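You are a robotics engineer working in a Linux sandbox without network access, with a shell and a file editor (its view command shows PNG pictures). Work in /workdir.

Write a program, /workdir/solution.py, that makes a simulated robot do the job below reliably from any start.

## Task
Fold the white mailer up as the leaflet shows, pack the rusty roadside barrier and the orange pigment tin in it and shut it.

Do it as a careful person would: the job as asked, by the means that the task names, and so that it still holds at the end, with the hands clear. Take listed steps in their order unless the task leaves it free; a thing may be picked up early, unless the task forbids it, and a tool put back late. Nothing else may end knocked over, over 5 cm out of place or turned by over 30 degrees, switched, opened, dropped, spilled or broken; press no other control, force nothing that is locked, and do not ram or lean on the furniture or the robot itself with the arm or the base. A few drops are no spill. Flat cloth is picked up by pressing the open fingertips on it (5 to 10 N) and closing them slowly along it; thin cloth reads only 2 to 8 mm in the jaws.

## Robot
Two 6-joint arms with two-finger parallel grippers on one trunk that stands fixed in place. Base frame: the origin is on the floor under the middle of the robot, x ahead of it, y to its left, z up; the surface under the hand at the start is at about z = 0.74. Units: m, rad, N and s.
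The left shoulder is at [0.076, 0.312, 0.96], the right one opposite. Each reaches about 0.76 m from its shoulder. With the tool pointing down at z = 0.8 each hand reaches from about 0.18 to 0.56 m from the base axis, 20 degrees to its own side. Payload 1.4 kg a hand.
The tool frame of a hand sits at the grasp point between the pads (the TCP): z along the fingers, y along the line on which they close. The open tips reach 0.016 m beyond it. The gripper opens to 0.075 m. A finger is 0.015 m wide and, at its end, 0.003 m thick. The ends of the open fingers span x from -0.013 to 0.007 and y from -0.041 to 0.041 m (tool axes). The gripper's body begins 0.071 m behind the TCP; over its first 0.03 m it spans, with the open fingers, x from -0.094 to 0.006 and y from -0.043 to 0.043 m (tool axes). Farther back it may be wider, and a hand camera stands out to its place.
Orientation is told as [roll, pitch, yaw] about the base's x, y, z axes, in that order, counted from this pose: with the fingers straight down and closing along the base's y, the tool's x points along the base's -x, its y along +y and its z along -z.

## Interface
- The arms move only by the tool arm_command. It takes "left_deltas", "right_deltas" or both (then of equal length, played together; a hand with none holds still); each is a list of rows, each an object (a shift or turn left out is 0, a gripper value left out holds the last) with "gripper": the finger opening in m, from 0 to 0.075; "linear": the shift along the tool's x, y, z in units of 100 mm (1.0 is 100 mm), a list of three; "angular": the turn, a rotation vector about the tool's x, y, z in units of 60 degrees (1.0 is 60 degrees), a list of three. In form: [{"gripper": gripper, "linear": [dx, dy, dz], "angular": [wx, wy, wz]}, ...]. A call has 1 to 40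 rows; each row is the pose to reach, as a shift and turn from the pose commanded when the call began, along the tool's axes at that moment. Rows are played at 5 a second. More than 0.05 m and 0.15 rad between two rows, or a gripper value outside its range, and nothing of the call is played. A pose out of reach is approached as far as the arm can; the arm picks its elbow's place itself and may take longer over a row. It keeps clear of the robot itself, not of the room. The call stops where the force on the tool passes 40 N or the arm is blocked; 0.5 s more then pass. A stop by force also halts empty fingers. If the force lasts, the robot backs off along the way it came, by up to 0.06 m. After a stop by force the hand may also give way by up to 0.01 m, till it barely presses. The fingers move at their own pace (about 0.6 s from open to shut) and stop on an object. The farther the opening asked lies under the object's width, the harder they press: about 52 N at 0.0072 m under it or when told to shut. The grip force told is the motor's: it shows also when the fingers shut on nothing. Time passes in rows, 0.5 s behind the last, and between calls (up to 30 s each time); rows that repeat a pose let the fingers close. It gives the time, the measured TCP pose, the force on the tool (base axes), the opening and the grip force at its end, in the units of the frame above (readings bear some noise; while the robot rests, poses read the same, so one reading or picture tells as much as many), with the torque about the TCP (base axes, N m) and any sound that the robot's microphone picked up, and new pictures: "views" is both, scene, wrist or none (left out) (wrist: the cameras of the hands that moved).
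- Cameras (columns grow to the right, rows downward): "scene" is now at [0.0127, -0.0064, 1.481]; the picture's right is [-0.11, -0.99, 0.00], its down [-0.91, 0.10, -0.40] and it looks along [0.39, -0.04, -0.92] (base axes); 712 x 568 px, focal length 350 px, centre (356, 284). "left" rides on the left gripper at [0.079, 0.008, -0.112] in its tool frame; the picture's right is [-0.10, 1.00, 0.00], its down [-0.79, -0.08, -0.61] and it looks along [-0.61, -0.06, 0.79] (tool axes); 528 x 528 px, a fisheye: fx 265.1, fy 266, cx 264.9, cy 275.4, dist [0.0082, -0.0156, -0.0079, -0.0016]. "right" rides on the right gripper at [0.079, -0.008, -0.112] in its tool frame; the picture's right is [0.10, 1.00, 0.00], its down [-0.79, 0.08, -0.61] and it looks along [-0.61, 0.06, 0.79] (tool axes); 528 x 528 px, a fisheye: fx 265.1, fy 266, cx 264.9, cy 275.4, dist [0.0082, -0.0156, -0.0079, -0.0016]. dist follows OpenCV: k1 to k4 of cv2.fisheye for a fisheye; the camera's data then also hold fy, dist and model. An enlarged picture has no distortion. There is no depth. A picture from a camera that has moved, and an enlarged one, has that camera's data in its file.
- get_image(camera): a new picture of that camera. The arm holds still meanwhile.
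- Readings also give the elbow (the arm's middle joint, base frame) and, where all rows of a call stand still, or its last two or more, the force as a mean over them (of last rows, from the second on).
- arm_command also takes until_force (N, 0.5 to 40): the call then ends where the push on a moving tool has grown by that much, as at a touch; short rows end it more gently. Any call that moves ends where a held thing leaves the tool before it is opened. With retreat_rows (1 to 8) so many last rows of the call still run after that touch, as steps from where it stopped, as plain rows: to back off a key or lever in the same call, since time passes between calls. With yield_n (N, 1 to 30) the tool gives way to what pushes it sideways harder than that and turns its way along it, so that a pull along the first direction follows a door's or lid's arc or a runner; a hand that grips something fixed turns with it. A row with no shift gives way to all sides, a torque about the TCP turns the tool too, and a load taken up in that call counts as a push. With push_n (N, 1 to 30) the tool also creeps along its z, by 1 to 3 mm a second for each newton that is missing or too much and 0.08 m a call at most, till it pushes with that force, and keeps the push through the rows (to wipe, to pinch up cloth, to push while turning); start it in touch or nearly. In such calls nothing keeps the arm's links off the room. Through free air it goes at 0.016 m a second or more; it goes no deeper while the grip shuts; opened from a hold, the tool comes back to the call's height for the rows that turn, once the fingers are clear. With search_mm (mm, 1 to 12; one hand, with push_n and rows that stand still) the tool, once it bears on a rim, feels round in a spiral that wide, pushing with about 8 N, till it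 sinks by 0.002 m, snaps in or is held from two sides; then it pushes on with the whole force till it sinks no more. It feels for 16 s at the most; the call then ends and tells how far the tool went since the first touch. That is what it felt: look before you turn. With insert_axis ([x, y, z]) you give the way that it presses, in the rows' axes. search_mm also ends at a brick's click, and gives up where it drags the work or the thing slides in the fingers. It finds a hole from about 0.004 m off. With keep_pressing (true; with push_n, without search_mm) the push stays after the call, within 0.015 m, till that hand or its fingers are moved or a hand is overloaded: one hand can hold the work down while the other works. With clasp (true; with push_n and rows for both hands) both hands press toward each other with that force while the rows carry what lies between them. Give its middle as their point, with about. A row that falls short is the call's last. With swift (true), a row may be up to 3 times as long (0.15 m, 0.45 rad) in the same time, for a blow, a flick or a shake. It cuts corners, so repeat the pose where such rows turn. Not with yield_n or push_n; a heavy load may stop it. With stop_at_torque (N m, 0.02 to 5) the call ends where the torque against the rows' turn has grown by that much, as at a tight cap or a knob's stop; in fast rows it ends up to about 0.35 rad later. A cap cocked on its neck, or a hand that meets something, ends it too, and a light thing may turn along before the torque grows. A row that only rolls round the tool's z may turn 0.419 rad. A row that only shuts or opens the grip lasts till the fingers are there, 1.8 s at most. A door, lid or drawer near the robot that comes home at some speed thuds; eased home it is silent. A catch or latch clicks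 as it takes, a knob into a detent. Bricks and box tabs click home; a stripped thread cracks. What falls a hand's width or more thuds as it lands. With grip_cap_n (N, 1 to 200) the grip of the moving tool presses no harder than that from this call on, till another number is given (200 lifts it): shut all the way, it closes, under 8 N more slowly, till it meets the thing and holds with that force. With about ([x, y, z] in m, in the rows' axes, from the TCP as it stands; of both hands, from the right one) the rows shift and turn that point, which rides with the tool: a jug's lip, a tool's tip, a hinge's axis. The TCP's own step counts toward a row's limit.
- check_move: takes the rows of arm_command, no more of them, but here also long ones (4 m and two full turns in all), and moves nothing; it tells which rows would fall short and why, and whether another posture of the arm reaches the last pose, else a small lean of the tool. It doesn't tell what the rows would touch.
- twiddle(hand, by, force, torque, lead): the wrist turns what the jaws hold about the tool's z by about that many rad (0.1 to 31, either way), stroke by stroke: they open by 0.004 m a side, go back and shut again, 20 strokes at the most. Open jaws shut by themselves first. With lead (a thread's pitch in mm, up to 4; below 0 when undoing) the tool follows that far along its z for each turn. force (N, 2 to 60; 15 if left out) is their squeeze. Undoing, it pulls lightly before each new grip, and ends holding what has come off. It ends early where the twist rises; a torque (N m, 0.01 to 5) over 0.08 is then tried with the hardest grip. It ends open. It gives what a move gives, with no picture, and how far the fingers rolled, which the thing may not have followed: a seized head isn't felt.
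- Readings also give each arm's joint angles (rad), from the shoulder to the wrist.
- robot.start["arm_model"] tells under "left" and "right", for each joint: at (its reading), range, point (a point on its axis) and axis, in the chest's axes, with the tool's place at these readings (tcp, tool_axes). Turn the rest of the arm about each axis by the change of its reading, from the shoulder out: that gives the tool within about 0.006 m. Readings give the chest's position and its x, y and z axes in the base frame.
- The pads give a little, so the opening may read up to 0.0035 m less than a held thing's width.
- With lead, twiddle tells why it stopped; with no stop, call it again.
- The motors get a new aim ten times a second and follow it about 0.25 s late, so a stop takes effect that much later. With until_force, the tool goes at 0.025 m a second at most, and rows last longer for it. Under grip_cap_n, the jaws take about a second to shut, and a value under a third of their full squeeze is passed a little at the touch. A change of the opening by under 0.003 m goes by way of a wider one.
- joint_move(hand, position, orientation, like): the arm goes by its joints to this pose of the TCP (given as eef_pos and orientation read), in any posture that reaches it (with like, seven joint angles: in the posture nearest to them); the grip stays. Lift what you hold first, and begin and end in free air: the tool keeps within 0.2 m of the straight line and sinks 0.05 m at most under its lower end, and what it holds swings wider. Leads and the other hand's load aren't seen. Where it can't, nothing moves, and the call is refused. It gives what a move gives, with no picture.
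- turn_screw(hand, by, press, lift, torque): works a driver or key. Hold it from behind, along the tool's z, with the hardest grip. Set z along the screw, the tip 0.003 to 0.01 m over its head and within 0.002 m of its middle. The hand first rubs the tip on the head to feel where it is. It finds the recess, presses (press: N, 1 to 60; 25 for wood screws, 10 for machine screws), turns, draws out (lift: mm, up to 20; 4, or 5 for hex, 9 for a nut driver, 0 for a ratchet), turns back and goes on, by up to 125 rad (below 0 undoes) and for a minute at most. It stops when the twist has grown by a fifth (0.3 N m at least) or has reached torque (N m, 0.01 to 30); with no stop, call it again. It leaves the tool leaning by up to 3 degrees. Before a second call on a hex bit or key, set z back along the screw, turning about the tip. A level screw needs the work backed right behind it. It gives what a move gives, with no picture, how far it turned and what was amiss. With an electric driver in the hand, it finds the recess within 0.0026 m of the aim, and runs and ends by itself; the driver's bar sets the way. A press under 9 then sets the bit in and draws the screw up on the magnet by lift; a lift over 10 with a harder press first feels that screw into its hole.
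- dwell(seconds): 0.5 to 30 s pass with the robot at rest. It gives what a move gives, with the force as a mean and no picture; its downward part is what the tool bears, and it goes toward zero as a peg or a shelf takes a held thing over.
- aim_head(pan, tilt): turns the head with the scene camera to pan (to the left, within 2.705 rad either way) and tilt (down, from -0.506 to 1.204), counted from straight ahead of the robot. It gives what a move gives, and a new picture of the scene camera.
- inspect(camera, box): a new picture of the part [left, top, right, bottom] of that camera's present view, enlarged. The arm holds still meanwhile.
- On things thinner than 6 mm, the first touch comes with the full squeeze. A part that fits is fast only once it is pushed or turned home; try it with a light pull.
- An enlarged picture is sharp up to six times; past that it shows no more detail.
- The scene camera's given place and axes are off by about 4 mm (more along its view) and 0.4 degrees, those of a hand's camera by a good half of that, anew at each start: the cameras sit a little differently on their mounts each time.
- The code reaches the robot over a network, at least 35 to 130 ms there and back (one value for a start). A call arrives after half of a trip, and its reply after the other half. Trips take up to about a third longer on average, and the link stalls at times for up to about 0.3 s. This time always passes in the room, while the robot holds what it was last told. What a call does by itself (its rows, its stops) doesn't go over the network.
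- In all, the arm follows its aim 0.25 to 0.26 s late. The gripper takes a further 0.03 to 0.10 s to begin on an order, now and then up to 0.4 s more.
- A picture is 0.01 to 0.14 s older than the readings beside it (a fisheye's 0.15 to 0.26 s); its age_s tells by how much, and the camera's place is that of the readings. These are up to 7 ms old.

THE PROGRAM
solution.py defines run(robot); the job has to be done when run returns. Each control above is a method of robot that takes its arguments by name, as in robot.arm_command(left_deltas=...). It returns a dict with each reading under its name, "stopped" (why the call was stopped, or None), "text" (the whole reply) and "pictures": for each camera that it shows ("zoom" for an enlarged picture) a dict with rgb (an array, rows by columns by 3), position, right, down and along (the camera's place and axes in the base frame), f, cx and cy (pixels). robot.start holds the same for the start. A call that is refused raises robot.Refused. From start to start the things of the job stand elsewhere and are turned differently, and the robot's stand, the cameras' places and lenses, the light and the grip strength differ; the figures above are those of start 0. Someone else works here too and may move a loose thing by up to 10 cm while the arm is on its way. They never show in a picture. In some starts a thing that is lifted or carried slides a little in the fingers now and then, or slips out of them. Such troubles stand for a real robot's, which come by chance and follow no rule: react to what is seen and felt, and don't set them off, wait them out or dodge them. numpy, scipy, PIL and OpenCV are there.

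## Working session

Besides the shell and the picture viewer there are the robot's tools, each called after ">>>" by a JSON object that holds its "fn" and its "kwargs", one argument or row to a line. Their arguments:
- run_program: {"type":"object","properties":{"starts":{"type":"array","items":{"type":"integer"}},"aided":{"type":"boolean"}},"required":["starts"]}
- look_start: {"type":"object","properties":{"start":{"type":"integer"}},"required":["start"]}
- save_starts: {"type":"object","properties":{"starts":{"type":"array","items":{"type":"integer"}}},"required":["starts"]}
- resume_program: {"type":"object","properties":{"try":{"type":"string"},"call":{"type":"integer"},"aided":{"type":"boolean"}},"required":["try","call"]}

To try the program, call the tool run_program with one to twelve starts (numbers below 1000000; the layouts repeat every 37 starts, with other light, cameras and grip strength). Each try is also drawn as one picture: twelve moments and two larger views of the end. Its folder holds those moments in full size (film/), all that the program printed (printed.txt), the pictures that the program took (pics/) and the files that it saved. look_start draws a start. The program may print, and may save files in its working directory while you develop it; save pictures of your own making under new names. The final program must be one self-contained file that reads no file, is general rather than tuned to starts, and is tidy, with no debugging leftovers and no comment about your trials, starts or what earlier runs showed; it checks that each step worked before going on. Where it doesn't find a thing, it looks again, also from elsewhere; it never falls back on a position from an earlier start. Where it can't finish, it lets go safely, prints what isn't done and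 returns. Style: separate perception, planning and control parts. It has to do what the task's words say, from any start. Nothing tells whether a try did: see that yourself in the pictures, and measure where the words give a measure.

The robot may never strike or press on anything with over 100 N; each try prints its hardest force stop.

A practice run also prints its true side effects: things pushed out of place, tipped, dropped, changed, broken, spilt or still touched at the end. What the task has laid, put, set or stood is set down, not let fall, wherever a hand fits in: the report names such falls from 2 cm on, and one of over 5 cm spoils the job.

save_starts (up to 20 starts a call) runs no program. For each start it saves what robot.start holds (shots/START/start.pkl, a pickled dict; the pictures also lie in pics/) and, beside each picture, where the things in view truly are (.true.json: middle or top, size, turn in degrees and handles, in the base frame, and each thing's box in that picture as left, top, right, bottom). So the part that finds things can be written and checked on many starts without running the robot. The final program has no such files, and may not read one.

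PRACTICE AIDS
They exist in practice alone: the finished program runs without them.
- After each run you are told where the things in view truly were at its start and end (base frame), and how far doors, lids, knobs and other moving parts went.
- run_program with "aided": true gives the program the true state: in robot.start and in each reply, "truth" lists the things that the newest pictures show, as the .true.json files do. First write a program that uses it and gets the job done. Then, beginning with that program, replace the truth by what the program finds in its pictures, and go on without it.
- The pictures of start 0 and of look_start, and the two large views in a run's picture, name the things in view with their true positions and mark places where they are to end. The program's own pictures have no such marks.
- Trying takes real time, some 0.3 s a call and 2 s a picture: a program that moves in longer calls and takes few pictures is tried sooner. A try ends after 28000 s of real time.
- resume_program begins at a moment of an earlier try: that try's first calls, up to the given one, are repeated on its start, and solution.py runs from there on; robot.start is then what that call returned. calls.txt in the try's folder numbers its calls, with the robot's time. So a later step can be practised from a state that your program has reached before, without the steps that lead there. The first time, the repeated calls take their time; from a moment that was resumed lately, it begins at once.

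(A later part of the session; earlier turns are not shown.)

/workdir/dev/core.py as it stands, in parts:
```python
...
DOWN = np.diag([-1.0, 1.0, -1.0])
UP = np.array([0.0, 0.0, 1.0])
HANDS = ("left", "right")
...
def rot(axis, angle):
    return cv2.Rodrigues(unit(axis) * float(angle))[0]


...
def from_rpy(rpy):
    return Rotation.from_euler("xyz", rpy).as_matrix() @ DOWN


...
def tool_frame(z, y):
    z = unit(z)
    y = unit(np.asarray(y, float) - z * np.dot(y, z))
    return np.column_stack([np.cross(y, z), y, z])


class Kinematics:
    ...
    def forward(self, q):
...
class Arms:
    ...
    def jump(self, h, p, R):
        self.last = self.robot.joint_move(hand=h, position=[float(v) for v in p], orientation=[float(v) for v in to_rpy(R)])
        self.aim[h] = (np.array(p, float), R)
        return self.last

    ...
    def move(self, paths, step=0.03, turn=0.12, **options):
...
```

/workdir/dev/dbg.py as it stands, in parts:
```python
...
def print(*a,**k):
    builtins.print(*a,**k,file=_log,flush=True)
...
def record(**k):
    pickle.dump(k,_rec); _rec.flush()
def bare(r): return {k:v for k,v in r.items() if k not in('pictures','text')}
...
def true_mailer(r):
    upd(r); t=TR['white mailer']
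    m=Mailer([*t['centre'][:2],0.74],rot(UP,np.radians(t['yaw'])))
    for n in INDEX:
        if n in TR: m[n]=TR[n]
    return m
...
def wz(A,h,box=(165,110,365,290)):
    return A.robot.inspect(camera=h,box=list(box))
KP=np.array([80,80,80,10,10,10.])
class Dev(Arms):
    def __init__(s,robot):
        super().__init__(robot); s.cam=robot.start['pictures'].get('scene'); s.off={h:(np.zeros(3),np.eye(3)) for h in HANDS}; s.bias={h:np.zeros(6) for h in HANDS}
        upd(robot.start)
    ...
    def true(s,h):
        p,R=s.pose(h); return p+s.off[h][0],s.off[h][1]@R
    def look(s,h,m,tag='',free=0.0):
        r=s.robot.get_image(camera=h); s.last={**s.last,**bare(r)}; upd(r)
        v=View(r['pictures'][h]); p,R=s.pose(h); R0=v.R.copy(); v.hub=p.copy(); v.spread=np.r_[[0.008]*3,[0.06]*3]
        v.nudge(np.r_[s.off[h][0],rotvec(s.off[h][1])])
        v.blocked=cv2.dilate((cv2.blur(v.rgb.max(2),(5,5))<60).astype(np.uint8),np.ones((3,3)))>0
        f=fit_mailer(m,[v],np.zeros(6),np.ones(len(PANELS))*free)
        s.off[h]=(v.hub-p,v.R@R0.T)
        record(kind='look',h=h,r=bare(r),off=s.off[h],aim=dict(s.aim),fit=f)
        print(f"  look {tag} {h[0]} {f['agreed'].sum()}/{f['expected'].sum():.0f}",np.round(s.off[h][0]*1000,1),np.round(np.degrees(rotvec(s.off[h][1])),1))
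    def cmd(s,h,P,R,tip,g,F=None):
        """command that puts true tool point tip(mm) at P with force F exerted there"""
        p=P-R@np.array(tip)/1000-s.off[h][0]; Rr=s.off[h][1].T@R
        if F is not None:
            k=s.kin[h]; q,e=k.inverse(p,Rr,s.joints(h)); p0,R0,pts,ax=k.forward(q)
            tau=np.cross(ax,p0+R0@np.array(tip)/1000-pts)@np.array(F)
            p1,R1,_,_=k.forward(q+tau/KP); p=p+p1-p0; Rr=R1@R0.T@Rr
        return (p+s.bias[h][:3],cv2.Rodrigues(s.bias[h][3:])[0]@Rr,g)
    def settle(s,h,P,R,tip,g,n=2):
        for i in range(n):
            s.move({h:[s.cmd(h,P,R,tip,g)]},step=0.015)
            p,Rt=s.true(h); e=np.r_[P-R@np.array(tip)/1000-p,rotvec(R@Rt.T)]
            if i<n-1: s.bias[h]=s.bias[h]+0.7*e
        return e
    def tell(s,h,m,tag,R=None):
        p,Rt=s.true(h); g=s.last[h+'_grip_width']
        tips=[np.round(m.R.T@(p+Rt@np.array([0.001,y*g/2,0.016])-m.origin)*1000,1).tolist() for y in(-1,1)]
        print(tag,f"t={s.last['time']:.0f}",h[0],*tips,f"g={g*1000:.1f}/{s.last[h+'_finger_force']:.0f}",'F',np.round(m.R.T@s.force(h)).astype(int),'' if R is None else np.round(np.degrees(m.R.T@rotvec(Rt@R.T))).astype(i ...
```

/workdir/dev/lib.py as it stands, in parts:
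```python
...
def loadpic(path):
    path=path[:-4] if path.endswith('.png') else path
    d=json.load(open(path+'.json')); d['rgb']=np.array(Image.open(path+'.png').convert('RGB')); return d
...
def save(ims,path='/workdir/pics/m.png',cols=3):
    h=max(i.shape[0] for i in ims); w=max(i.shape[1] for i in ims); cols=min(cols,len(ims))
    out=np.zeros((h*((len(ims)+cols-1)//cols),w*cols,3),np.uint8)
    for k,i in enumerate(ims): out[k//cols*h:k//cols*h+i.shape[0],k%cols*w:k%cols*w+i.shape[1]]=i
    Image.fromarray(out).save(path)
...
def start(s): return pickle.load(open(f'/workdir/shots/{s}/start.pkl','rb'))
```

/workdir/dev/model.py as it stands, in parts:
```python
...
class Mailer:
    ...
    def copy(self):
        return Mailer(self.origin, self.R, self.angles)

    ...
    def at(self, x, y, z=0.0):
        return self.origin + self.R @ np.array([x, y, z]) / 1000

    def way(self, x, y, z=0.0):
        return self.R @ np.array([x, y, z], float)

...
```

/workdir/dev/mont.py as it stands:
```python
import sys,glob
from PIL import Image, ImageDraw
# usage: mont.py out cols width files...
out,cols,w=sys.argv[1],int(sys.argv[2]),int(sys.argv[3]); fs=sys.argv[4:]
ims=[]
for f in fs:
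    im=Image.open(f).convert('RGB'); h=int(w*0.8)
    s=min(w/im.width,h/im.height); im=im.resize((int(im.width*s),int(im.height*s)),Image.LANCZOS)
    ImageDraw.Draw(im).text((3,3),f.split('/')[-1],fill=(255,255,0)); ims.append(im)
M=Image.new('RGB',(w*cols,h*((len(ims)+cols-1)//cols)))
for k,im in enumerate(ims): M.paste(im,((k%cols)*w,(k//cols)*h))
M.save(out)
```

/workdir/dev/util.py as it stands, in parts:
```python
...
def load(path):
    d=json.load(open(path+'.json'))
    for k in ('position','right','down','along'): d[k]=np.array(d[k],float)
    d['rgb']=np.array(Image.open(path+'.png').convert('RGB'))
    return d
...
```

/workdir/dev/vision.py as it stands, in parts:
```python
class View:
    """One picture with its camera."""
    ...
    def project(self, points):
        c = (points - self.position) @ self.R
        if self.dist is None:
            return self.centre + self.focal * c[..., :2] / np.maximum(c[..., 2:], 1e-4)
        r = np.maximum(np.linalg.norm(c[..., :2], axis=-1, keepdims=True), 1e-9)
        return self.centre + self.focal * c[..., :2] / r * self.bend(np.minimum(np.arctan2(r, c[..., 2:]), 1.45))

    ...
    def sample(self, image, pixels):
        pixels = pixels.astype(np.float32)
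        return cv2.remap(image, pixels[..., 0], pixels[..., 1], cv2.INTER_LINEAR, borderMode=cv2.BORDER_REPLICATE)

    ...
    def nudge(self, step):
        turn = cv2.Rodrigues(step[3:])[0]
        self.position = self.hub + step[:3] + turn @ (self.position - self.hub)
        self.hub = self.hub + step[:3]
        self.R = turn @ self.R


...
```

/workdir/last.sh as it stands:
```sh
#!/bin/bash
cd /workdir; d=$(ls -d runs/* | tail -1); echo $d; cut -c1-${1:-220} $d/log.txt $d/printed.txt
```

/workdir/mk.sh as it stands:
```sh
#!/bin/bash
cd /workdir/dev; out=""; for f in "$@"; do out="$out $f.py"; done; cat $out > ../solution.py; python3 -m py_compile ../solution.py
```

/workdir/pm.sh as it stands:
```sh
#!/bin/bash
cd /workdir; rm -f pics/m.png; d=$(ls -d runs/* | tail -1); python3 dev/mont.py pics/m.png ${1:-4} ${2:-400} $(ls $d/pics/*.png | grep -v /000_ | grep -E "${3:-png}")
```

View /workdir/pics/m.png

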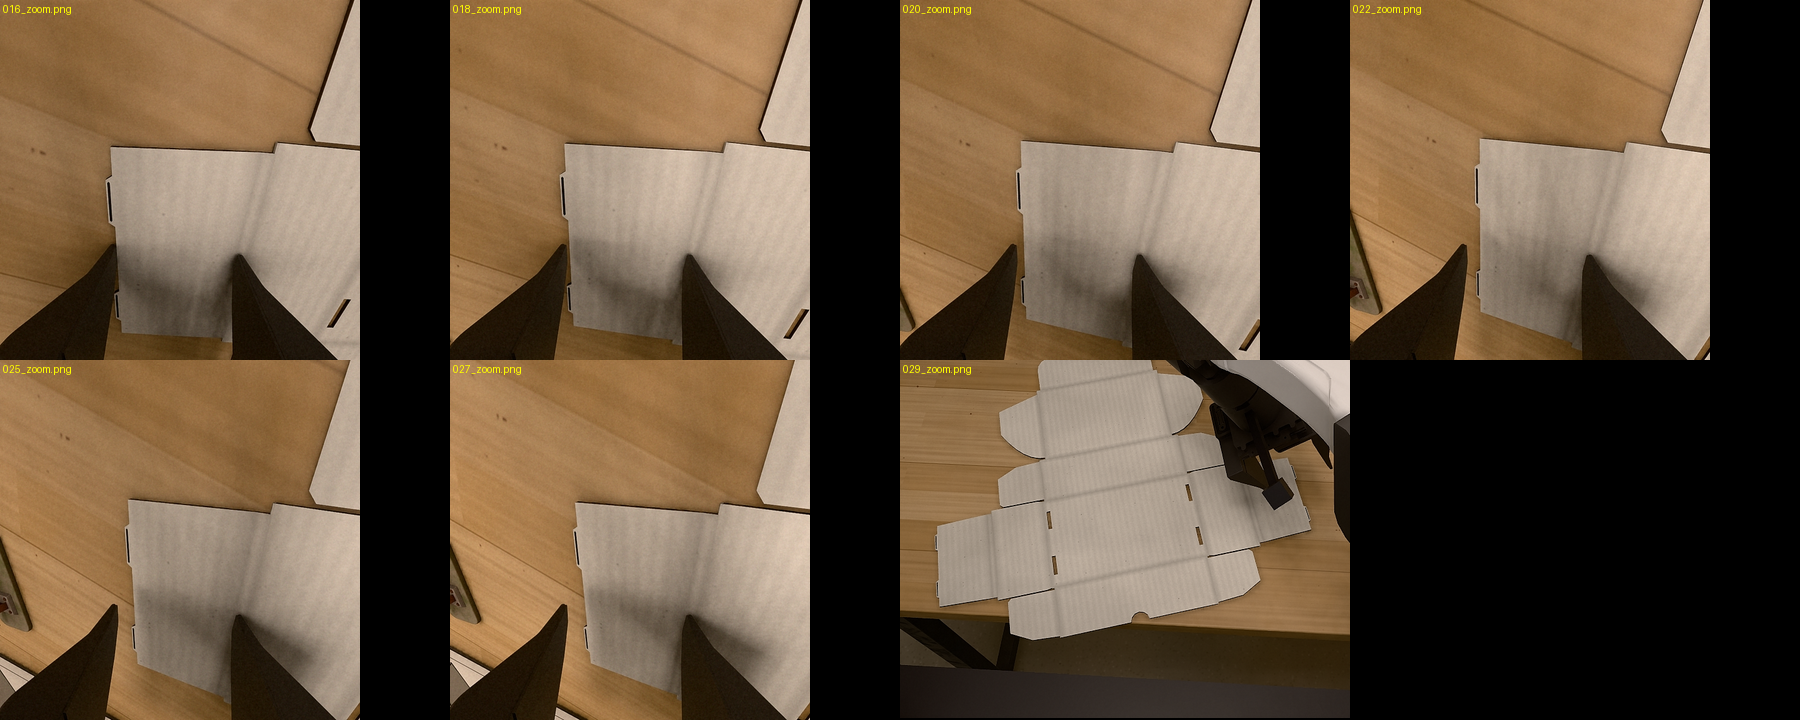

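```bash
cd /workdir; cat > dev/t2.py <<'E'
exec(open('/workdir/dev/lib.py').read())
def recs(d):
    out=[]; f=open(d+'/rec.pkl','rb')
    try:
        while True: out.append(pickle.load(f))
    except EOFError: return out
d='runs/014_start11'
rs=recs(d); r=[x for x in rs if x['kind']=='play'][6]['r']
print([ (x['kind'],round(x['r']['time'],1)) for x in rs])
r=[x for x in rs if x['kind']=='play' and 10.5<x['r']['time']<11.9][0]['r']
v=View(loadpic(d+'/pics/016_zoom')); p=np.array(r['right_eef_pos']); R=from_rpy(r['right_orientation']); g=r['right_grip_width']
print(v.rgb.shape,v.focal,v.centre,R.T@(v.position-p))
im=v.rgb.copy()
im=(255*(im/255.)**0.6).astype(np.uint8)
for s in(-1,1):
  for x,dy,z in[(7,0,16),(-5,0,16),(7,3,16),(7,0,0),(7,0,-20),(7,0,-40)]:
    u=v.project(p+R@np.array([x/1000,s*(g/2+dy/1000),z/1000])); cv2.circle(im,tuple(np.round(u).astype(int).tolist()),2,(255,0,0),-1)
h,w=im.shape[:2]
save([cv2.resize(im[int(h*.55):,int(w*.15):int(w*.85)],None,fx=2.5,fy=2.5,interpolation=cv2.INTER_CUBIC)])
E
python3 dev/t2.py
```

```text
Traceback (most recent call last):
  File "/workdir/dev/t2.py", line 9, in <module>
    print([ (x['kind'],round(x['r']['time'],1)) for x in rs])
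                             ~~~~~~^^^^^^^^
KeyError: 'time'
```

View /workdir/pics/m.png

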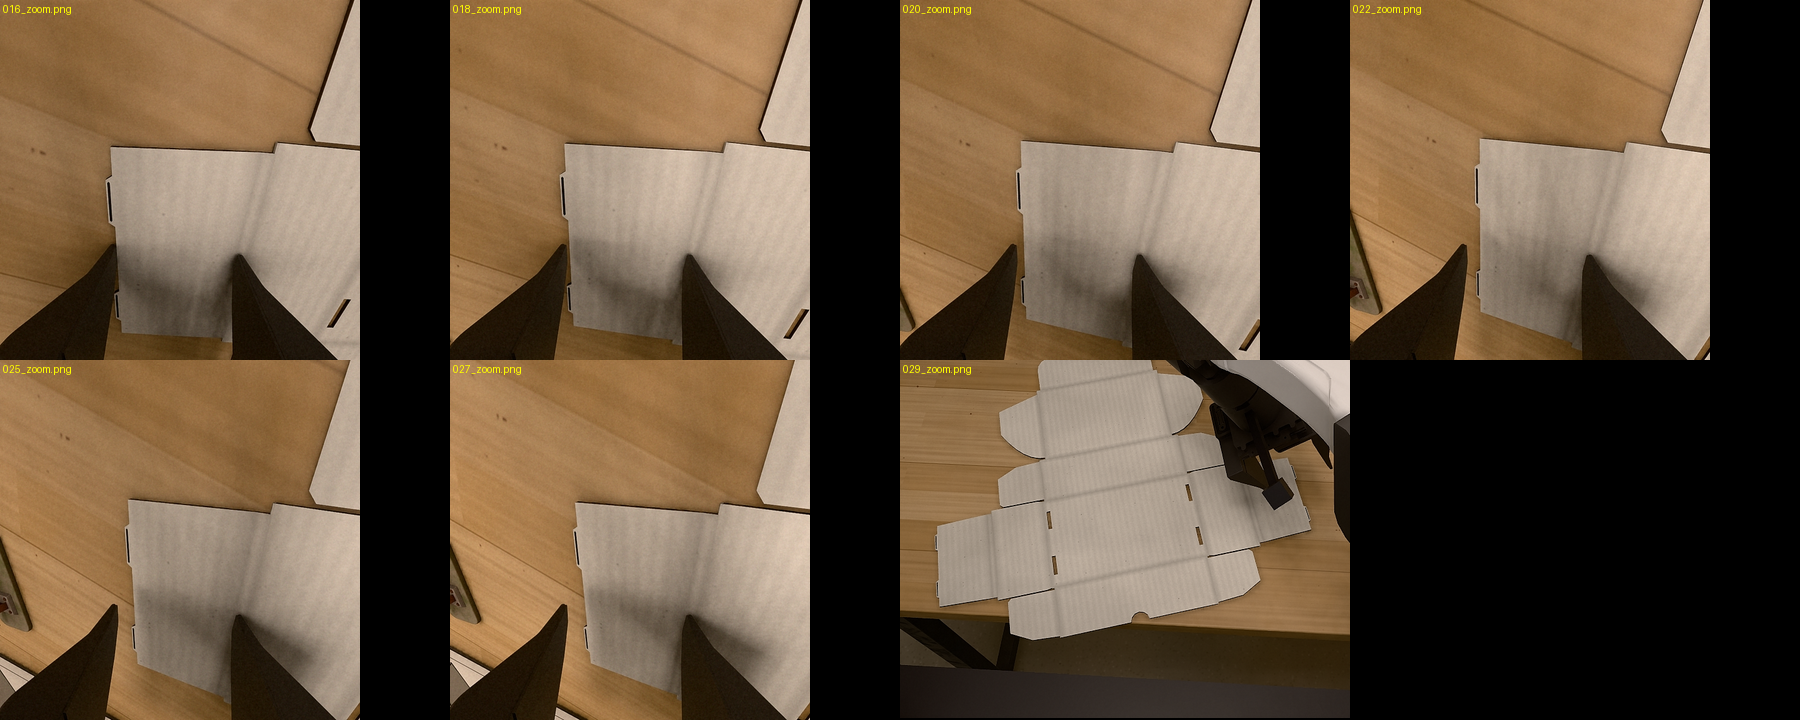

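```bash
cd /workdir; cat >> dev/lib.py <<'E'
def recs(d):
    out=[]; f=open(d+'/rec.pkl','rb')
    try:
        while True: out.append(pickle.load(f))
    except EOFError: return out
def lastrun(): return sorted(glob.glob('/workdir/runs/*'))[-1]
E
sed -i "s/^print(\[ (x.*/print([x['r'].keys() for x in rs if x['kind']=='look'][0])/" dev/t2.py; rm pics/m.png; python3 dev/t2.py
```

```text
dict_keys(['stopped', 'taken', 'truth'])
(528, 528, 3) [389.2 389.2] [263.6 414.9] [ 0.0799 -0.007  -0.1125]
```

View /workdir/pics/m.png

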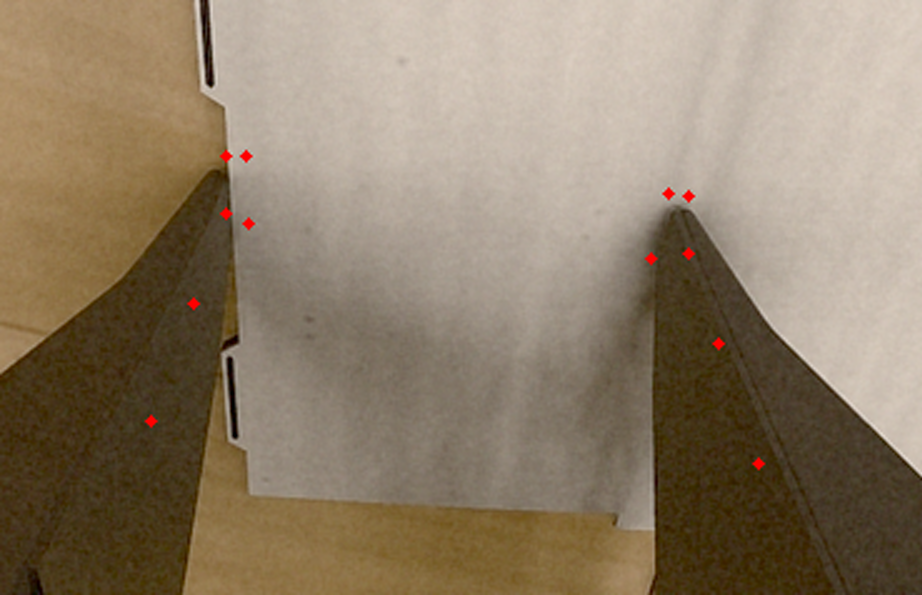

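```bash
cd /workdir; cat > dev/t3.py <<'E'
exec(open('/workdir/dev/lib.py').read())
ims=[]
for h in HANDS:
  out=[]
  for s in range(20):
    st=start(s); v=View(st['pictures'][h]); p=np.array(st[h+'_eef_pos']); R=from_rpy(st[h+'_orientation']); g=st[h+'_grip_width']
    row=[]
    for sg in(-1,1):
        # rectified patch on plane through tips facing camera
        u=v.project(p+R@np.array([0.007,sg*(g/2+0.0015),0.016]))
        K=8; gx,gy=np.meshgrid(np.arange(-20,20,1/K),np.arange(-16,24,1/K))
        pa=cv2.remap(v.rgb[...,0].astype(np.float32),(u[0]+gx).astype(np.float32),(u[1]+gy).astype(np.float32),cv2.INTER_CUBIC)
        lo,hi=np.percentile(pa,3),np.median(pa[:80])
        mk=(pa<(lo+hi)/2).astype(np.uint8); n,lab,stt,_=cv2.connectedComponentsWithStats(mk)
        k=np.bincount(lab[-1][lab[-1]>0]).argmax(); ys,xs=np.nonzero(lab==k); top=ys.min(); sel=ys<top+4*K
        row+= [xs[sel].mean()/K-20,top/K-16]
        if s<10: ims.append(cv2.resize(np.clip(np.dstack([pa]*3)*220/hi,0,255).astype(np.uint8),(160,160)))
    row=np.array(row); out.append(row)
    print(h,s,np.round(R.T@(v.position-p)*1000,1),v.focal,v.centre,round(g*1000,1),np.round(row,1),'sep',round(row[2]-row[0],1))
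  out=np.array(out); print(np.median(out,0),np.median(out[:,2]-out[:,0]))
save(ims,cols=10)
E
python3 dev/t3.py
```

```text
left 0 [  79.9    7.  -112.4] [265.1 266. ] [264.9 275.4] 75.1 [ 0.4  1.4 -0.   1.8] sep -0.4
left 1 [  79.7    7.2 -112.2] [265.1 266. ] [264.9 275.4] 75.0 [-0.2  4.1  3.   4. ] sep 3.2
left 2 [  79.5    8.4 -112.3] [265.1 266. ] [264.9 275.4] 75.1 [3.7 3.5 3.8 3.2] sep 0.1
left 3 [  79.6    8.2 -112.1] [265.1 266. ] [264.9 275.4] 74.9 [2.9 3.4 3.6 3.6] sep 0.7
left 4 [  78.8    7.9 -112.1] [265.1 266. ] [264.9 275.4] 75.0 [-1.2  5.6  0.7  6. ] sep 1.9
left 5 [  79.9    6.9 -112.6] [265.1 266. ] [264.9 275.4] 75.0 [-2.3  2.  -4.   1.9] sep -1.7
left 6 [  78.8    8.2 -112.5] [265.1 266. ] [264.9 275.4] 75.0 [3.5 2.6 4.9 2.6] sep 1.5
left 7 [  79.6    7.2 -112.3] [265.1 266. ] [264.9 275.4] 75.0 [-1.2  1.6  1.5  1.1] sep 2.7
left 8 [  80.2    6.9 -112.4] [265.1 266. ] [264.9 275.4] 75.0 [-3.6  1.4 -0.3  1.2] sep 3.3
left 9 [  78.5    8.1 -112.1] [265.1 266. ] [264.9 275.4] 75.0 [1.7 2.9 3.  2.9] sep 1.3
left 10 [  80.1    7.3 -112.9] [265.1 266. ] [264.9 275.4] 75.0 [-5.7  2.2 -1.6  1.1] sep 4.1
left 11 [  79.     7.8 -112.4] [265.1 266. ] [264.9 275.4] 75.0 [-5.   1.6 -2.1  1.4] sep 3.0
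left 12 [  78.2    7.6 -112.6] [265.1 266. ] [264.9 275.4] 75.0 [3.2 6.1 1.5 6.4] sep -1.7
left 13 [  78.7    7.8 -112.2] [265.1 266. ] [264.9 275.4] 75.1 [-2.   2.6 -3.2  3.4] sep -1.2
left 14 [  78.8    7.3 -112.4] [265.1 266. ] [264.9 275.4] 75.0 [5.  4.  2.4 4.4] sep -2.7
left 15 [  78.4    7.5 -112.5] [265.1 266. ] [264.9 275.4] 74.9 [-1.7  5.5  0.7  5.8] sep 2.4
left 16 [  79.1    7.5 -112.5] [265.1 266. ] [264.9 275.4] 75.0 [-3.7  5.4 -2.8  5.2] sep 0.9
left 17 [  80.3    7.5 -112.4] [265.1 266. ] [264.9 275.4] 74.9 [-0.5  0.5 -0.7  0.5] sep -0.2
left 18 [  80.5    7.2 -112.7] [265.1 266. ] [264.9 275.4] 75.0 [-1.8  1.5 -1.7  1.4] sep 0.1
left 19 [  78.9    8.9 -112.5] [265.1 266. ] [264.9 275.4] 75.0 [1.7 5.6 2.8 5.8] sep 1.1
[-0.8519  2.75    0.7185  3.0625] 0.9758940760596246
right 0 [  78.9   -7.7 -112.5] [265.1 266. ] [264.9 275.4] 75.1 [-6.1  0.6 -5.1  0.2] sep 1.0
right 1 [  79.3   -7.3 -112.4] [265.1 266. ] [264.9 275.4] 75.0 [6.7 3.5 1.1 3.6] sep -5.6
right 2 [  79.8   -8.2 -112.2] [265.1 266. ] [264.9 275.4] 75.1 [-4.1  2.4 -3.7  1.9] sep 0.3
right 3 [  79.9   -8.  -112.1] [265.1 266. ] [264.9 275.4] 74.9 [-13.6  -5.5  -2.2  -0.8] sep 11.4
right 4 [  79.8   -7.7 -112.5] [265.1 266. ] [264.9 275.4] 75.0 [-0.9  2.6  0.3  2.5] sep 1.2
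right 5 [  79.4   -7.8 -112.3] [265.1 266. ] [264.9 275.4] 75.0 [-7.5 -1.9 -2.7 -1.8] sep 4.8
right 6 [  80.2   -7.8 -112.8] [265.1 266. ] [264.9 275.4] 75.0 [-3.6  1.8 -0.9  1.6] sep 2.7
right 7 [  79.1   -7.6 -112.3] [265.1 266. ] [264.9 275.4] 75.0 [-3.3 -2.8  3.1 -3.2] sep 6.3
right 8 [  79.2   -7.4 -112.4] [265.1 266. ] [264.9 275.4] 75.0 [ 16.7 -16.    1.4   0.1] sep -15.3
right 9 [  79.9   -7.9 -112.7] [265.1 266. ] [264.9 275.4] 75.0 [-3.4  0.9 -2.9 -0.4] sep 0.6
right 10 [  78.8   -8.  -112.6] [265.1 266. ] [264.9 275.4] 75.0 [0.4 1.9 1.8 2.1] sep 1.4
right 11 [  79.8   -7.3 -112.2] [265.1 266. ] [264.9 275.4] 75.0 [-6.6  3.8  0.6  4.1] sep 7.2
right 12 [  79.9   -7.3 -112.7] [265.1 266. ] [264.9 275.4] 75.0 [-1.3  4.8  3.4  5.2] sep 4.7
right 13 [  79.8   -7.8 -112.4] [265.1 266. ] [264.9 275.4] 75.1 [-3.3 -0.9  0.7 -0.2] sep 4.0
right 14 [  79.4   -7.1 -112.4] [265.1 266. ] [264.9 275.4] 75.0 [-12.4  -3.   -0.8 -16. ] sep 11.6
right 15 [  80.1   -7.3 -112.6] [265.1 266. ] [264.9 275.4] 74.9 [ 1.6 -0.5  3.1  0.8] sep 1.5
right 16 [  79.6   -7.1 -112.6] [265.1 266. ] [264.9 275.4] 75.0 [-11.4  -0.8   1.3   3.8] sep 12.7
right 17 [  78.9   -7.7 -112.7] [265.1 266. ] [264.9 275.4] 74.9 [-1.8  5.1 -3.5  5. ] sep -1.7
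right 18 [  79.    -7.7 -112.6] [265.1 266. ] [264.9 275.4] 75.0 [-4.1  1.8  0.4  1.8] sep 4.5
right 19 [  80.3   -8.4 -112.8] [265.1 266. ] [264.9 275.4] 75.0 [-4.6 -0.6  2.   0.5] sep 6.6
[-3.5068  0.75    0.5036  1.1875] 3.330213566411052
```

View /workdir/pics/m.png

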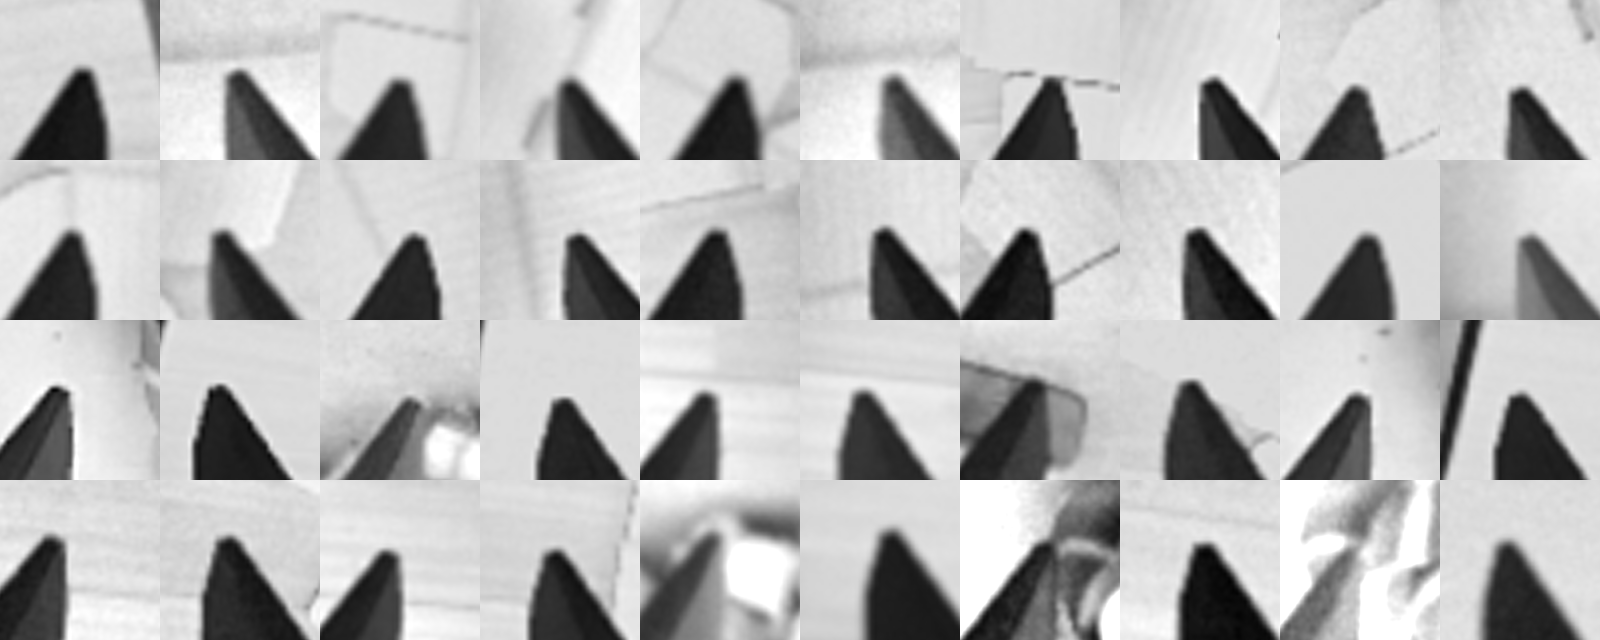

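```bash
cd /workdir; cat >> dev/vision.py <<'E'


def find_fingertip(view, guess):
    """The pixel of a dark fingertip's end before a bright ground."""
    fine = 6
    grid = np.stack(np.meshgrid(np.arange(-20, 20, 1 / fine), np.arange(-16, 24, 1 / fine)), -1)
    patch = view.sample(view.rgb[..., 0].astype(np.float32), guess + grid)
    level = (np.percentile(patch, 3) + np.median(patch[:10 * fine])) / 2
    labels = cv2.connectedComponents((patch < level).astype(np.uint8))[1]
    if not labels[-1].any():
        return None
    rows, columns = np.nonzero(labels == np.bincount(labels[-1][labels[-1] > 0]).argmax())
    end = rows < rows.min() + 4 * fine
    if rows.min() == 0 or not 10 < end.sum() / fine ** 2 < 36:
        return None
    return guess + [columns[end].mean() / fine - 20, rows.min() / fine - 16]


def mount_error(view, p, R, opening):
    """How far a hand camera sits from its given place, in tool axes, by where it sees the fingertips."""
    tips = p + np.array([[0.0056, s * (opening / 2 + 0.00185), 0.016] for s in (-1, 1)]) @ R.T
    guess = view.project(tips)
    seen = [find_fingertip(view, g) for g in guess]
    if any(s is None for s in seen):
        return None
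    shift = np.zeros(3)
    for _ in range(3):
        now = view.project(tips - R @ shift)
        J = np.stack([(view.project(tips - R @ (shift + d * 1e-4)) - now).ravel() for d in np.eye(3)], 1) * 1e4
        miss = (np.array(seen) - now).ravel()
        shift += np.linalg.lstsq(J, miss, rcond=None)[0]
    return shift if np.abs(miss).max() < 1.2 and np.linalg.norm(shift) < 0.012 else None
E
python3 - <<'E'
import re
s=open('/workdir/dev/dbg.py').read()
s=s.replace("s.bias={h:np.zeros(6) for h in HANDS}","s.bias={h:np.zeros(6) for h in HANDS}; s.mount={}")
s=s.replace("        v.nudge(np.r_[s.off[h][0]","""        if h not in s.mount:
            e=mount_error(v,p,R,s.last[h+'_grip_width']); print('mount',e)
            if e is not None: s.mount[h]=e
        v.position=v.position+R@s.mount.get(h,np.zeros(3))
        v.nudge(np.r_[s.off[h][0]""")
s=s.replace("record(kind='look',h=h,r=bare(r),","record(kind='look',h=h,r=bare(s.last),mount=s.mount,")
s=s.replace("p0,R0,pts,ax=k.forward(q)","p0,R0,pts,ax=k.forward(q)\n            if e>0.002: print('   IK short',round(e,3),np.round(np.degrees(q)))")
open('/workdir/dev/dbg.py','w').write(s)
E
cat > dev/e5.py <<'E'
def run(robot):
    A=Dev(robot); m=true_mailer(robot.start); h='right'
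    A.jump('left',[0.32,0.5,0.95],DOWN)
    print(np.degrees(A.kin[h].range).T)
    def RR(a): return rot(m.way(0,-1,0),np.radians(a))@tool_frame(m.way(0,0.25,-1),m.way(-1,0,0))
    for trial,(P,N) in enumerate([(16,8),(24,12)]):
        g=0.075; tip=(4,g*500,16); R=RR(-3); X=163
        if trial==0: A.jump(h,*A.cmd(h,m.at(X,0,80),R,tip,g)[:2]); A.look(h,m)
        A.settle(h,m.at(X,0,25),R,tip,g); m=true_mailer(A.last); m.angles*=0; A.look(h,m)
        A.settle(h,m.at(X,0,10),R,tip,g,3); A.look(h,m); A.tell(h,m,'hover',R)
        A.move({h:[A.cmd(h,m.at(X,0,3),R,tip,g),A.cmd(h,m.at(X+20,0,2),R,(4,17,16),g,m.way(0,0,-P))]},step=0.004); A.look(h,m); A.tell(h,m,'press',R)
        A.move({h:[(*A.aim[h],0.055)]*8},grip_cap_n=N); A.tell(h,m,'close',R); wz(A,h,(130,100,400,300))
        g=A.last[h+'_grip_width']; tip=(4,g*500,16); p,Rt=A.true(h); P0=p+Rt@np.array(tip)/1000; P0[2]=0.743
        for a in (3,10,20,30):
            R=RR(a); A.move({h:[A.cmd(h,P0,R,tip,0.055,m.way(0,0,-P))]},step=0.006,turn=0.04); A.tell(h,m,f'a{a}',R); wz(A,h,(130,100,400,300))
        A.move({h:[A.cmd(h,P0,R,tip,0.075,m.way(0,0,-5)),A.cmd(h,P0+UP*0.06,R,tip,0.075)]},step=0.01,grip_cap_n=200); A.tell(h,m,'off',R)
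E
./mk.sh core model vision dbg e5
```

```text
(no output)
```

>>> {"fn": "run_program", "kwargs": {
  "starts": [11],
  "aided": true
}}

```text
start 11: the program ran to its end; ended at 55 s after 43 calls; force stops 0; side effects: none; picture: runs/015_start11/film.png
truly, at the start (base frame, m): white mailer middle [0.371, 0.141, 0.741], turned -75.0 degrees; rusty roadside barrier middle [0.49, -0.195, 0.752], turned 19.0 degrees; white mailer inside top [0.375, 0.142, 0.743], turned -75.0 degrees; orange pigment tin middle [0.356, -0.221, 0.749], turned 87.0 degrees; white mailer front wall middle [0.281, 0.117, 0.741], turned to 0.0 degrees (shut 90.0, open 0.0); white mailer right front ear middle [0.314, -0.001, 0.741], turned to -0.0 degrees (shut 90.0, open 0.0); white mailer right inner wall middle [0.425, -0.054, 0.741], turned to 0.0 degrees (shut 90.0, open 0.0); white mailer left front ear middle [0.249, 0.235, 0.741], turned to -0.0 degrees (shut 90.0, open 0.0); white mailer right outer wall middle [0.406, 0.015, 0.741], turned to 0.0 degrees (shut 90.0, open 0.0); white mailer right wall top middle [0.415, -0.02, 0.741], turned to 0.0 degrees (shut 90.0, open 0.0); white mailer left outer wall middle [0.337, 0.268, 0.741], turned to 0.0 degrees (shut 90.0, open 0.0); white mailer back wall middle [0.462, 0.166, 0.741], turned to -0.0 degrees (shut 90.0, open 0.0); white mailer left wall top middle [0.327, 0.302, 0.741], turned to 0.0 degrees (shut 90.0, open 0.0); white mailer right back ear middle [0.493, 0.048, 0.741], turned to 0.0 degrees (shut 90.0, open 0.0); white mailer left back ear middle [0.428, 0.284, 0.741], turned to 0.0 degrees (shut 90.0, open 0.0); white mailer left inner wall middle [0.318, 0.336, 0.741], turned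 to 0.0 degrees (shut 90.0, open 0.0)
truly, at the end (base frame, m): white mailer middle [0.371, 0.137, 0.742], turned -75.0 degrees; rusty roadside barrier middle [0.49, -0.195, 0.752], turned 19.0 degrees; white mailer inside top [0.375, 0.139, 0.743], turned -75.0 degrees; orange pigment tin middle [0.356, -0.221, 0.749], turned 87.0 degrees; white mailer right inner wall middle [0.424, -0.057, 0.749], turned to 12.4 degrees (shut 90.0, open 0.0); white mailer right wall top middle [0.415, -0.024, 0.742], turned to 0.8 degrees (shut 90.0, open 0.0); white mailer right outer wall middle [0.405, 0.011, 0.742], turned to -0.0 degrees (shut 90.0, open 0.0); white mailer right front ear middle [0.314, -0.005, 0.742], turned to 0.0 degrees (shut 90.0, open 0.0); white mailer right back ear middle [0.493, 0.044, 0.742], turned to 0.0 degrees (shut 90.0, open 0.0); white mailer right lid wing middle [0.581, 0.079, 0.742], turned to 0.0 degrees (shut 90.0, open 0.0); white mailer front wall middle [0.281, 0.113, 0.742], turned to 0.0 degrees (shut 90.0, open 0.0); white mailer back wall middle [0.462, 0.162, 0.742], turned to 0.0 degrees (shut 90.0, open 0.0); white mailer left inner wall middle [0.318, 0.333, 0.742], turned to -0.0 degrees (shut 90.0, open 0.0); white mailer lid middle [0.551, 0.187, 0.742], turned to 0.0 degrees (shut 90.0, open 0.0); white mailer left wall top middle [0.327, 0.298, 0.742], turned to -0.0 degrees (shut 90.0, open 0.0); mailer leaflet middle [0.715, -0.158, 0.873], turned -83.0 degrees
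truly, parts that move: white mailer front wall turns from 90 (shut) to 0 (open) degrees: 0 at the start, 0 to 0 on the way, 0 at the end; white mailer right front ear turns from 90 (shut) to 0 (open) degrees: -0 at the start, -0 to -0 on the way, 0 at the end; white mailer right inner wall turns from 90 (shut) to 0 (open) degrees: 0 at the start, 0 to 36.7 on the way, 12.4 at the end; white mailer left front ear turns from 90 (shut) to 0 (open) degrees: -0 at the start, -0 to -0 on the way, -0 at the end; white mailer right outer wall turns from 90 (shut) to 0 (open) degrees: 0 at the start, -0.2 to 0 on the way, -0 at the end; white mailer right wall top turns from 90 (shut) to 0 (open) degrees: 0 at the start, -0.6 to 7.7 on the way, 0.8 at the end; white mailer left outer wall turns from 90 (shut) to 0 (open) degrees: 0 at the start, 0 to 0 on the way, 0 at the end; white mailer back wall turns from 90 (shut) to 0 (open) degrees: -0 at the start, -0 to -0 on the way, 0 at the end
```

```bash
cd /workdir; ./last.sh; ./pm.sh 5 400 zoom
```

```text
runs/015_start11
[[-148.0002  -88.        2.0002  -88.        2.0002 -118.0001]
 [ 173.      118.0001  175.0002   88.      178.0002  118.0001]]
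mount [-0.0024  0.0015  0.0066]
  look  r 299/305 [ -1.9 -13.8   1.5] [-3.6  1.   6.2]
  look  r 249/257 [ 0.8 -9.4 -2.6] [-3.8 -0.2  7.1]
  look  r 236/259 [-0.1 -7.8 -2.8] [-3.6 -0.2  7.4]
hover t=7 r [236.9, 2.5, 6.2] [162.1, 2.3, 10.3] g=75.0/0 F [ 1 -1  1] [0 0 0]    ([371, 141, 741], -75.0, 0)
  look  r 225/262 [ 0.9 -6.3  1.1] [-3.1 -0.3  7.4]
press t=12 r [237.7, 2.1, 2.2] [162.9, 1.9, 5.0] g=74.8/0 F [-2  2 16] [ 0 -1  0]    ([371, 141, 741], -75.0, 0)
close t=19 r [234.7, 1.5, 2.4] [173.2, 1.9, 4.8] g=61.5/5 F [ 1 -2 17] [-1 -1  0]   Rinner=0.8 Rtop=-0.5 ([372, 140, 742], -75.0, 0)
a3 t=20 r [234.7, 1.6, 6.3] [173.3, 1.9, 4.1] g=61.5/5 F [-1  2 16] [-1  1  0]   Rinner=4.9 ([372, 140, 742], -75.0, 0)
a10 t=22 r [231.7, 1.3, 12.4] [171.1, 1.6, 3.3] g=61.3/4 F [ 2 -3 16] [-1  1  0]   Rinner=10.6 Rtop=0.7 ([371, 140, 742], -75.0, 0)
a20 t=23 r [228.0, 1.2, 21.3] [170.2, 2.0, 2.4] g=60.8/9 F [ 1 -3 16] [ 0  2 -1]   Rinner=18.9 Rtop=2.3 ([371, 140, 742], -75.0, 0)
a30 t=25 r [223.6, 0.7, 28.9] [170.1, 2.2, 0.6] g=60.5/6 F [ 3 -6 16] [ 0  2 -2]   Rinner=29.1 Rtop=2.3 ([371, 140, 742], -75.0, 0)
off t=28 r [235.5, -0.4, 91.1] [170.8, -0.2, 53.2] g=75.0/0 F [ 2 -3 -2] [-1  0 -1]   Rinner=8.1 Rtop=-0.6 ([371, 140, 742], -75.0, 0)
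  look  r 199/255 [-1.  -8.  -4.5] [-3.7 -0.2  6.9]
  look  r 208/257 [ 0.2 -7.1 -3.8] [-3.4 -0.4  7.1]
hover t=32 r [236.9, 3.5, 6.2] [162.0, 3.2, 10.5] g=75.0/0 F [0 0 2] [0 0 0]   Rinner=8.1 Rtop=-0.6 ([371, 140, 742], -75.0, 0)
  look  r 184/263 [ 4.  -2.4  2.3] [-2.4 -1.   7.2]
press t=39 r [237.7, 1.4, 0.6] [163.0, 0.7, 3.2] g=74.8/0 F [-1  2 23] [ 0 -1  1]   Rinner=8.1 Rtop=0.6 ([371, 140, 742], -75.0, 0)
close t=46 r [234.5, 1.2, 0.6] [166.0, 0.7, 3.2] g=68.5/11 F [-2  2 24] [ 0 -1  0]   Rinner=8.2 Rtop=0.9 ([372, 137, 742], -75.0, 0)
a3 t=47 r [233.0, 1.0, 5.3] [164.9, 0.5, 2.7] g=68.2/10 F [ 0 -1 23] [0 1 0]   Rinner=12.1 Rtop=1.7 ([372, 137, 742], -75.0, 0)
a10 t=48 r [230.1, 1.6, 12.7] [163.1, 1.5, 2.5] g=67.8/8 F [-1 -1 23] [0 1 0]   Rinner=16.8 Rtop=4.2 ([372, 137, 742], -75.0, 0)
a20 t=50 r [224.7, 3.3, 22.4] [161.7, 3.9, 2.1] g=66.2/8 F [ 1 -2 22] [ 0  2 -1]   Rinner=23.3 Rtop=7.7 ([372, 137, 742], -75.0, 0)
a30 t=52 r [217.0, 2.1, 29.9] [161.3, 3.5, 0.3] g=63.1/12 F [ 3 -3 24] [ 1  2 -1]   Rinner=36.6 Rtop=5.4 ([372, 138, 742], -75.0, 0)
off t=55 r [230.3, -0.4, 94.5] [165.7, -0.5, 56.4] g=75.0/0 F [-6 10 -1] [0 0 0]   Rinner=12.4 Rtop=0.8 ([371, 137, 742], -75.0, 0)
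```

View /workdir/pics/m.png

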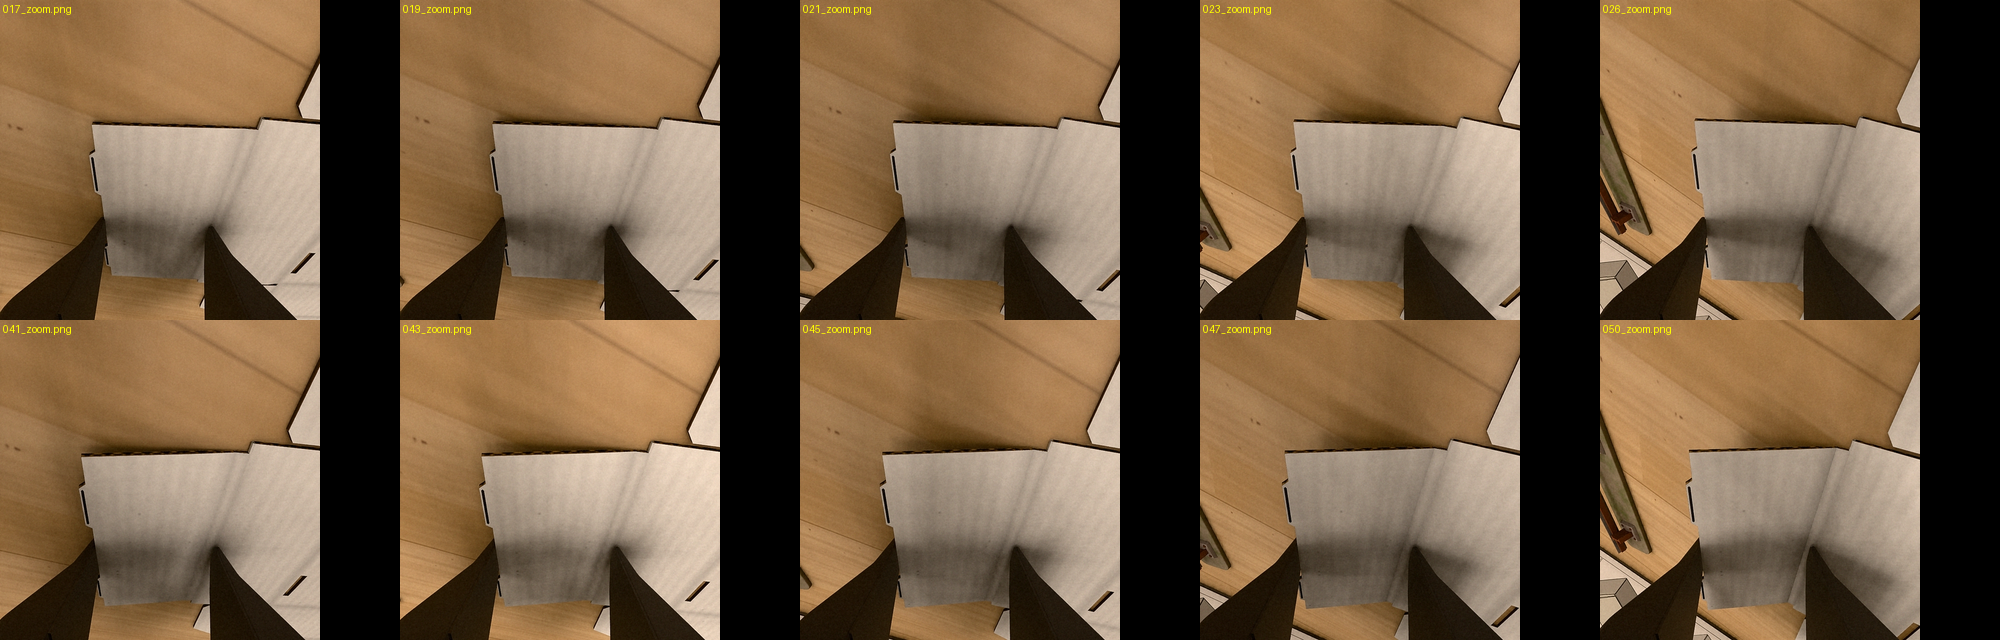

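```bash
cd /workdir
python3 - <<'E'
exec(open('/workdir/dev/lib.py').read())
for s in (0,11):
  st=start(s)
  for h in HANDS:
    k=Kinematics(st['arm_model'][h],np.array(st['chest position']))
    q=np.array([0,0,np.pi/2,0,np.pi/2,0])
    p,R,pts,ax=k.forward(q)
    print(s,h,k.at,np.degrees(k.range).T.round().tolist()); print(p,R.round(3).tolist()); print(np.hstack([pts,ax]).round(4))
    if s==11: break
print(st['arm_model']['left'].keys())
E
```

```text
0 left [-0.6491  0.4182  1.4303  1.2849  1.5825 -0.6452] [[-148.0, -88.0, 2.0, -88.0, 2.0, -118.0], [173.0, 118.0, 175.0, 88.0, 178.0, 118.0]]
[0.5653 0.3    1.24  ] [[0.0, 0.0, 1.0], [-0.0, 1.0, -0.0], [-1.0, -0.0, 0.0]]
[[ 0.06    0.3     0.919   0.      0.     -1.    ]
 [ 0.08    0.3     0.9599  0.0001  1.      0.    ]
 [ 0.08    0.3     1.224   0.0001  1.      0.    ]
 [ 0.325   0.2999  1.2839  0.0001  1.     -0.    ]
 [ 0.399   0.3     1.3234 -0.0001  0.      1.    ]
 [ 0.4343  0.3     1.2839 -1.      0.0001 -0.0001]]
0 right [-0.5943  0.4435  1.3912  1.2978  1.582  -0.5915] [[-148.0, -88.0, 2.0, -88.0, 2.0, -118.0], [173.0, 118.0, 175.0, 88.0, 178.0, 118.0]]
[ 0.5654 -0.2999  1.2399] [[-0.0, -0.0, 1.0], [-0.0, 1.0, 0.0], [-1.0, -0.0, -0.0]]
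[[ 0.06   -0.3     0.919   0.      0.      1.    ]
 [ 0.08   -0.3     0.9599 -0.      1.      0.    ]
 [ 0.08   -0.2999  1.2239 -0.      1.      0.    ]
 [ 0.325  -0.3     1.2839 -0.      1.      0.    ]
 [ 0.3991 -0.3     1.3234 -0.0001 -0.0001 -1.    ]
 [ 0.4343 -0.3     1.2839  1.      0.     -0.0001]]
11 left [0.547  0.2859 1.6155 1.2572 1.5703 0.5428] [[-148.0, -88.0, 2.0, -88.0, 2.0, -118.0], [173.0, 118.0, 175.0, 88.0, 178.0, 118.0]]
[0.5654 0.3    1.24  ] [[-0.0, 0.0, 1.0], [0.0, 1.0, -0.0], [-1.0, 0.0, -0.0]]
[[ 0.0601  0.3001  0.9191  0.      0.     -1.    ]
 [ 0.0801  0.3001  0.96    0.0001  1.      0.    ]
 [ 0.0802  0.3001  1.224   0.0001  1.      0.    ]
 [ 0.3251  0.3001  1.284   0.0001  1.     -0.    ]
 [ 0.3991  0.3001  1.3235  0.0001 -0.      1.    ]
 [ 0.4344  0.3     1.284  -1.      0.0001  0.    ]]
dict_keys(['at', 'range', 'point', 'axis', 'slides', 'tcp', 'tool_axes'])
```

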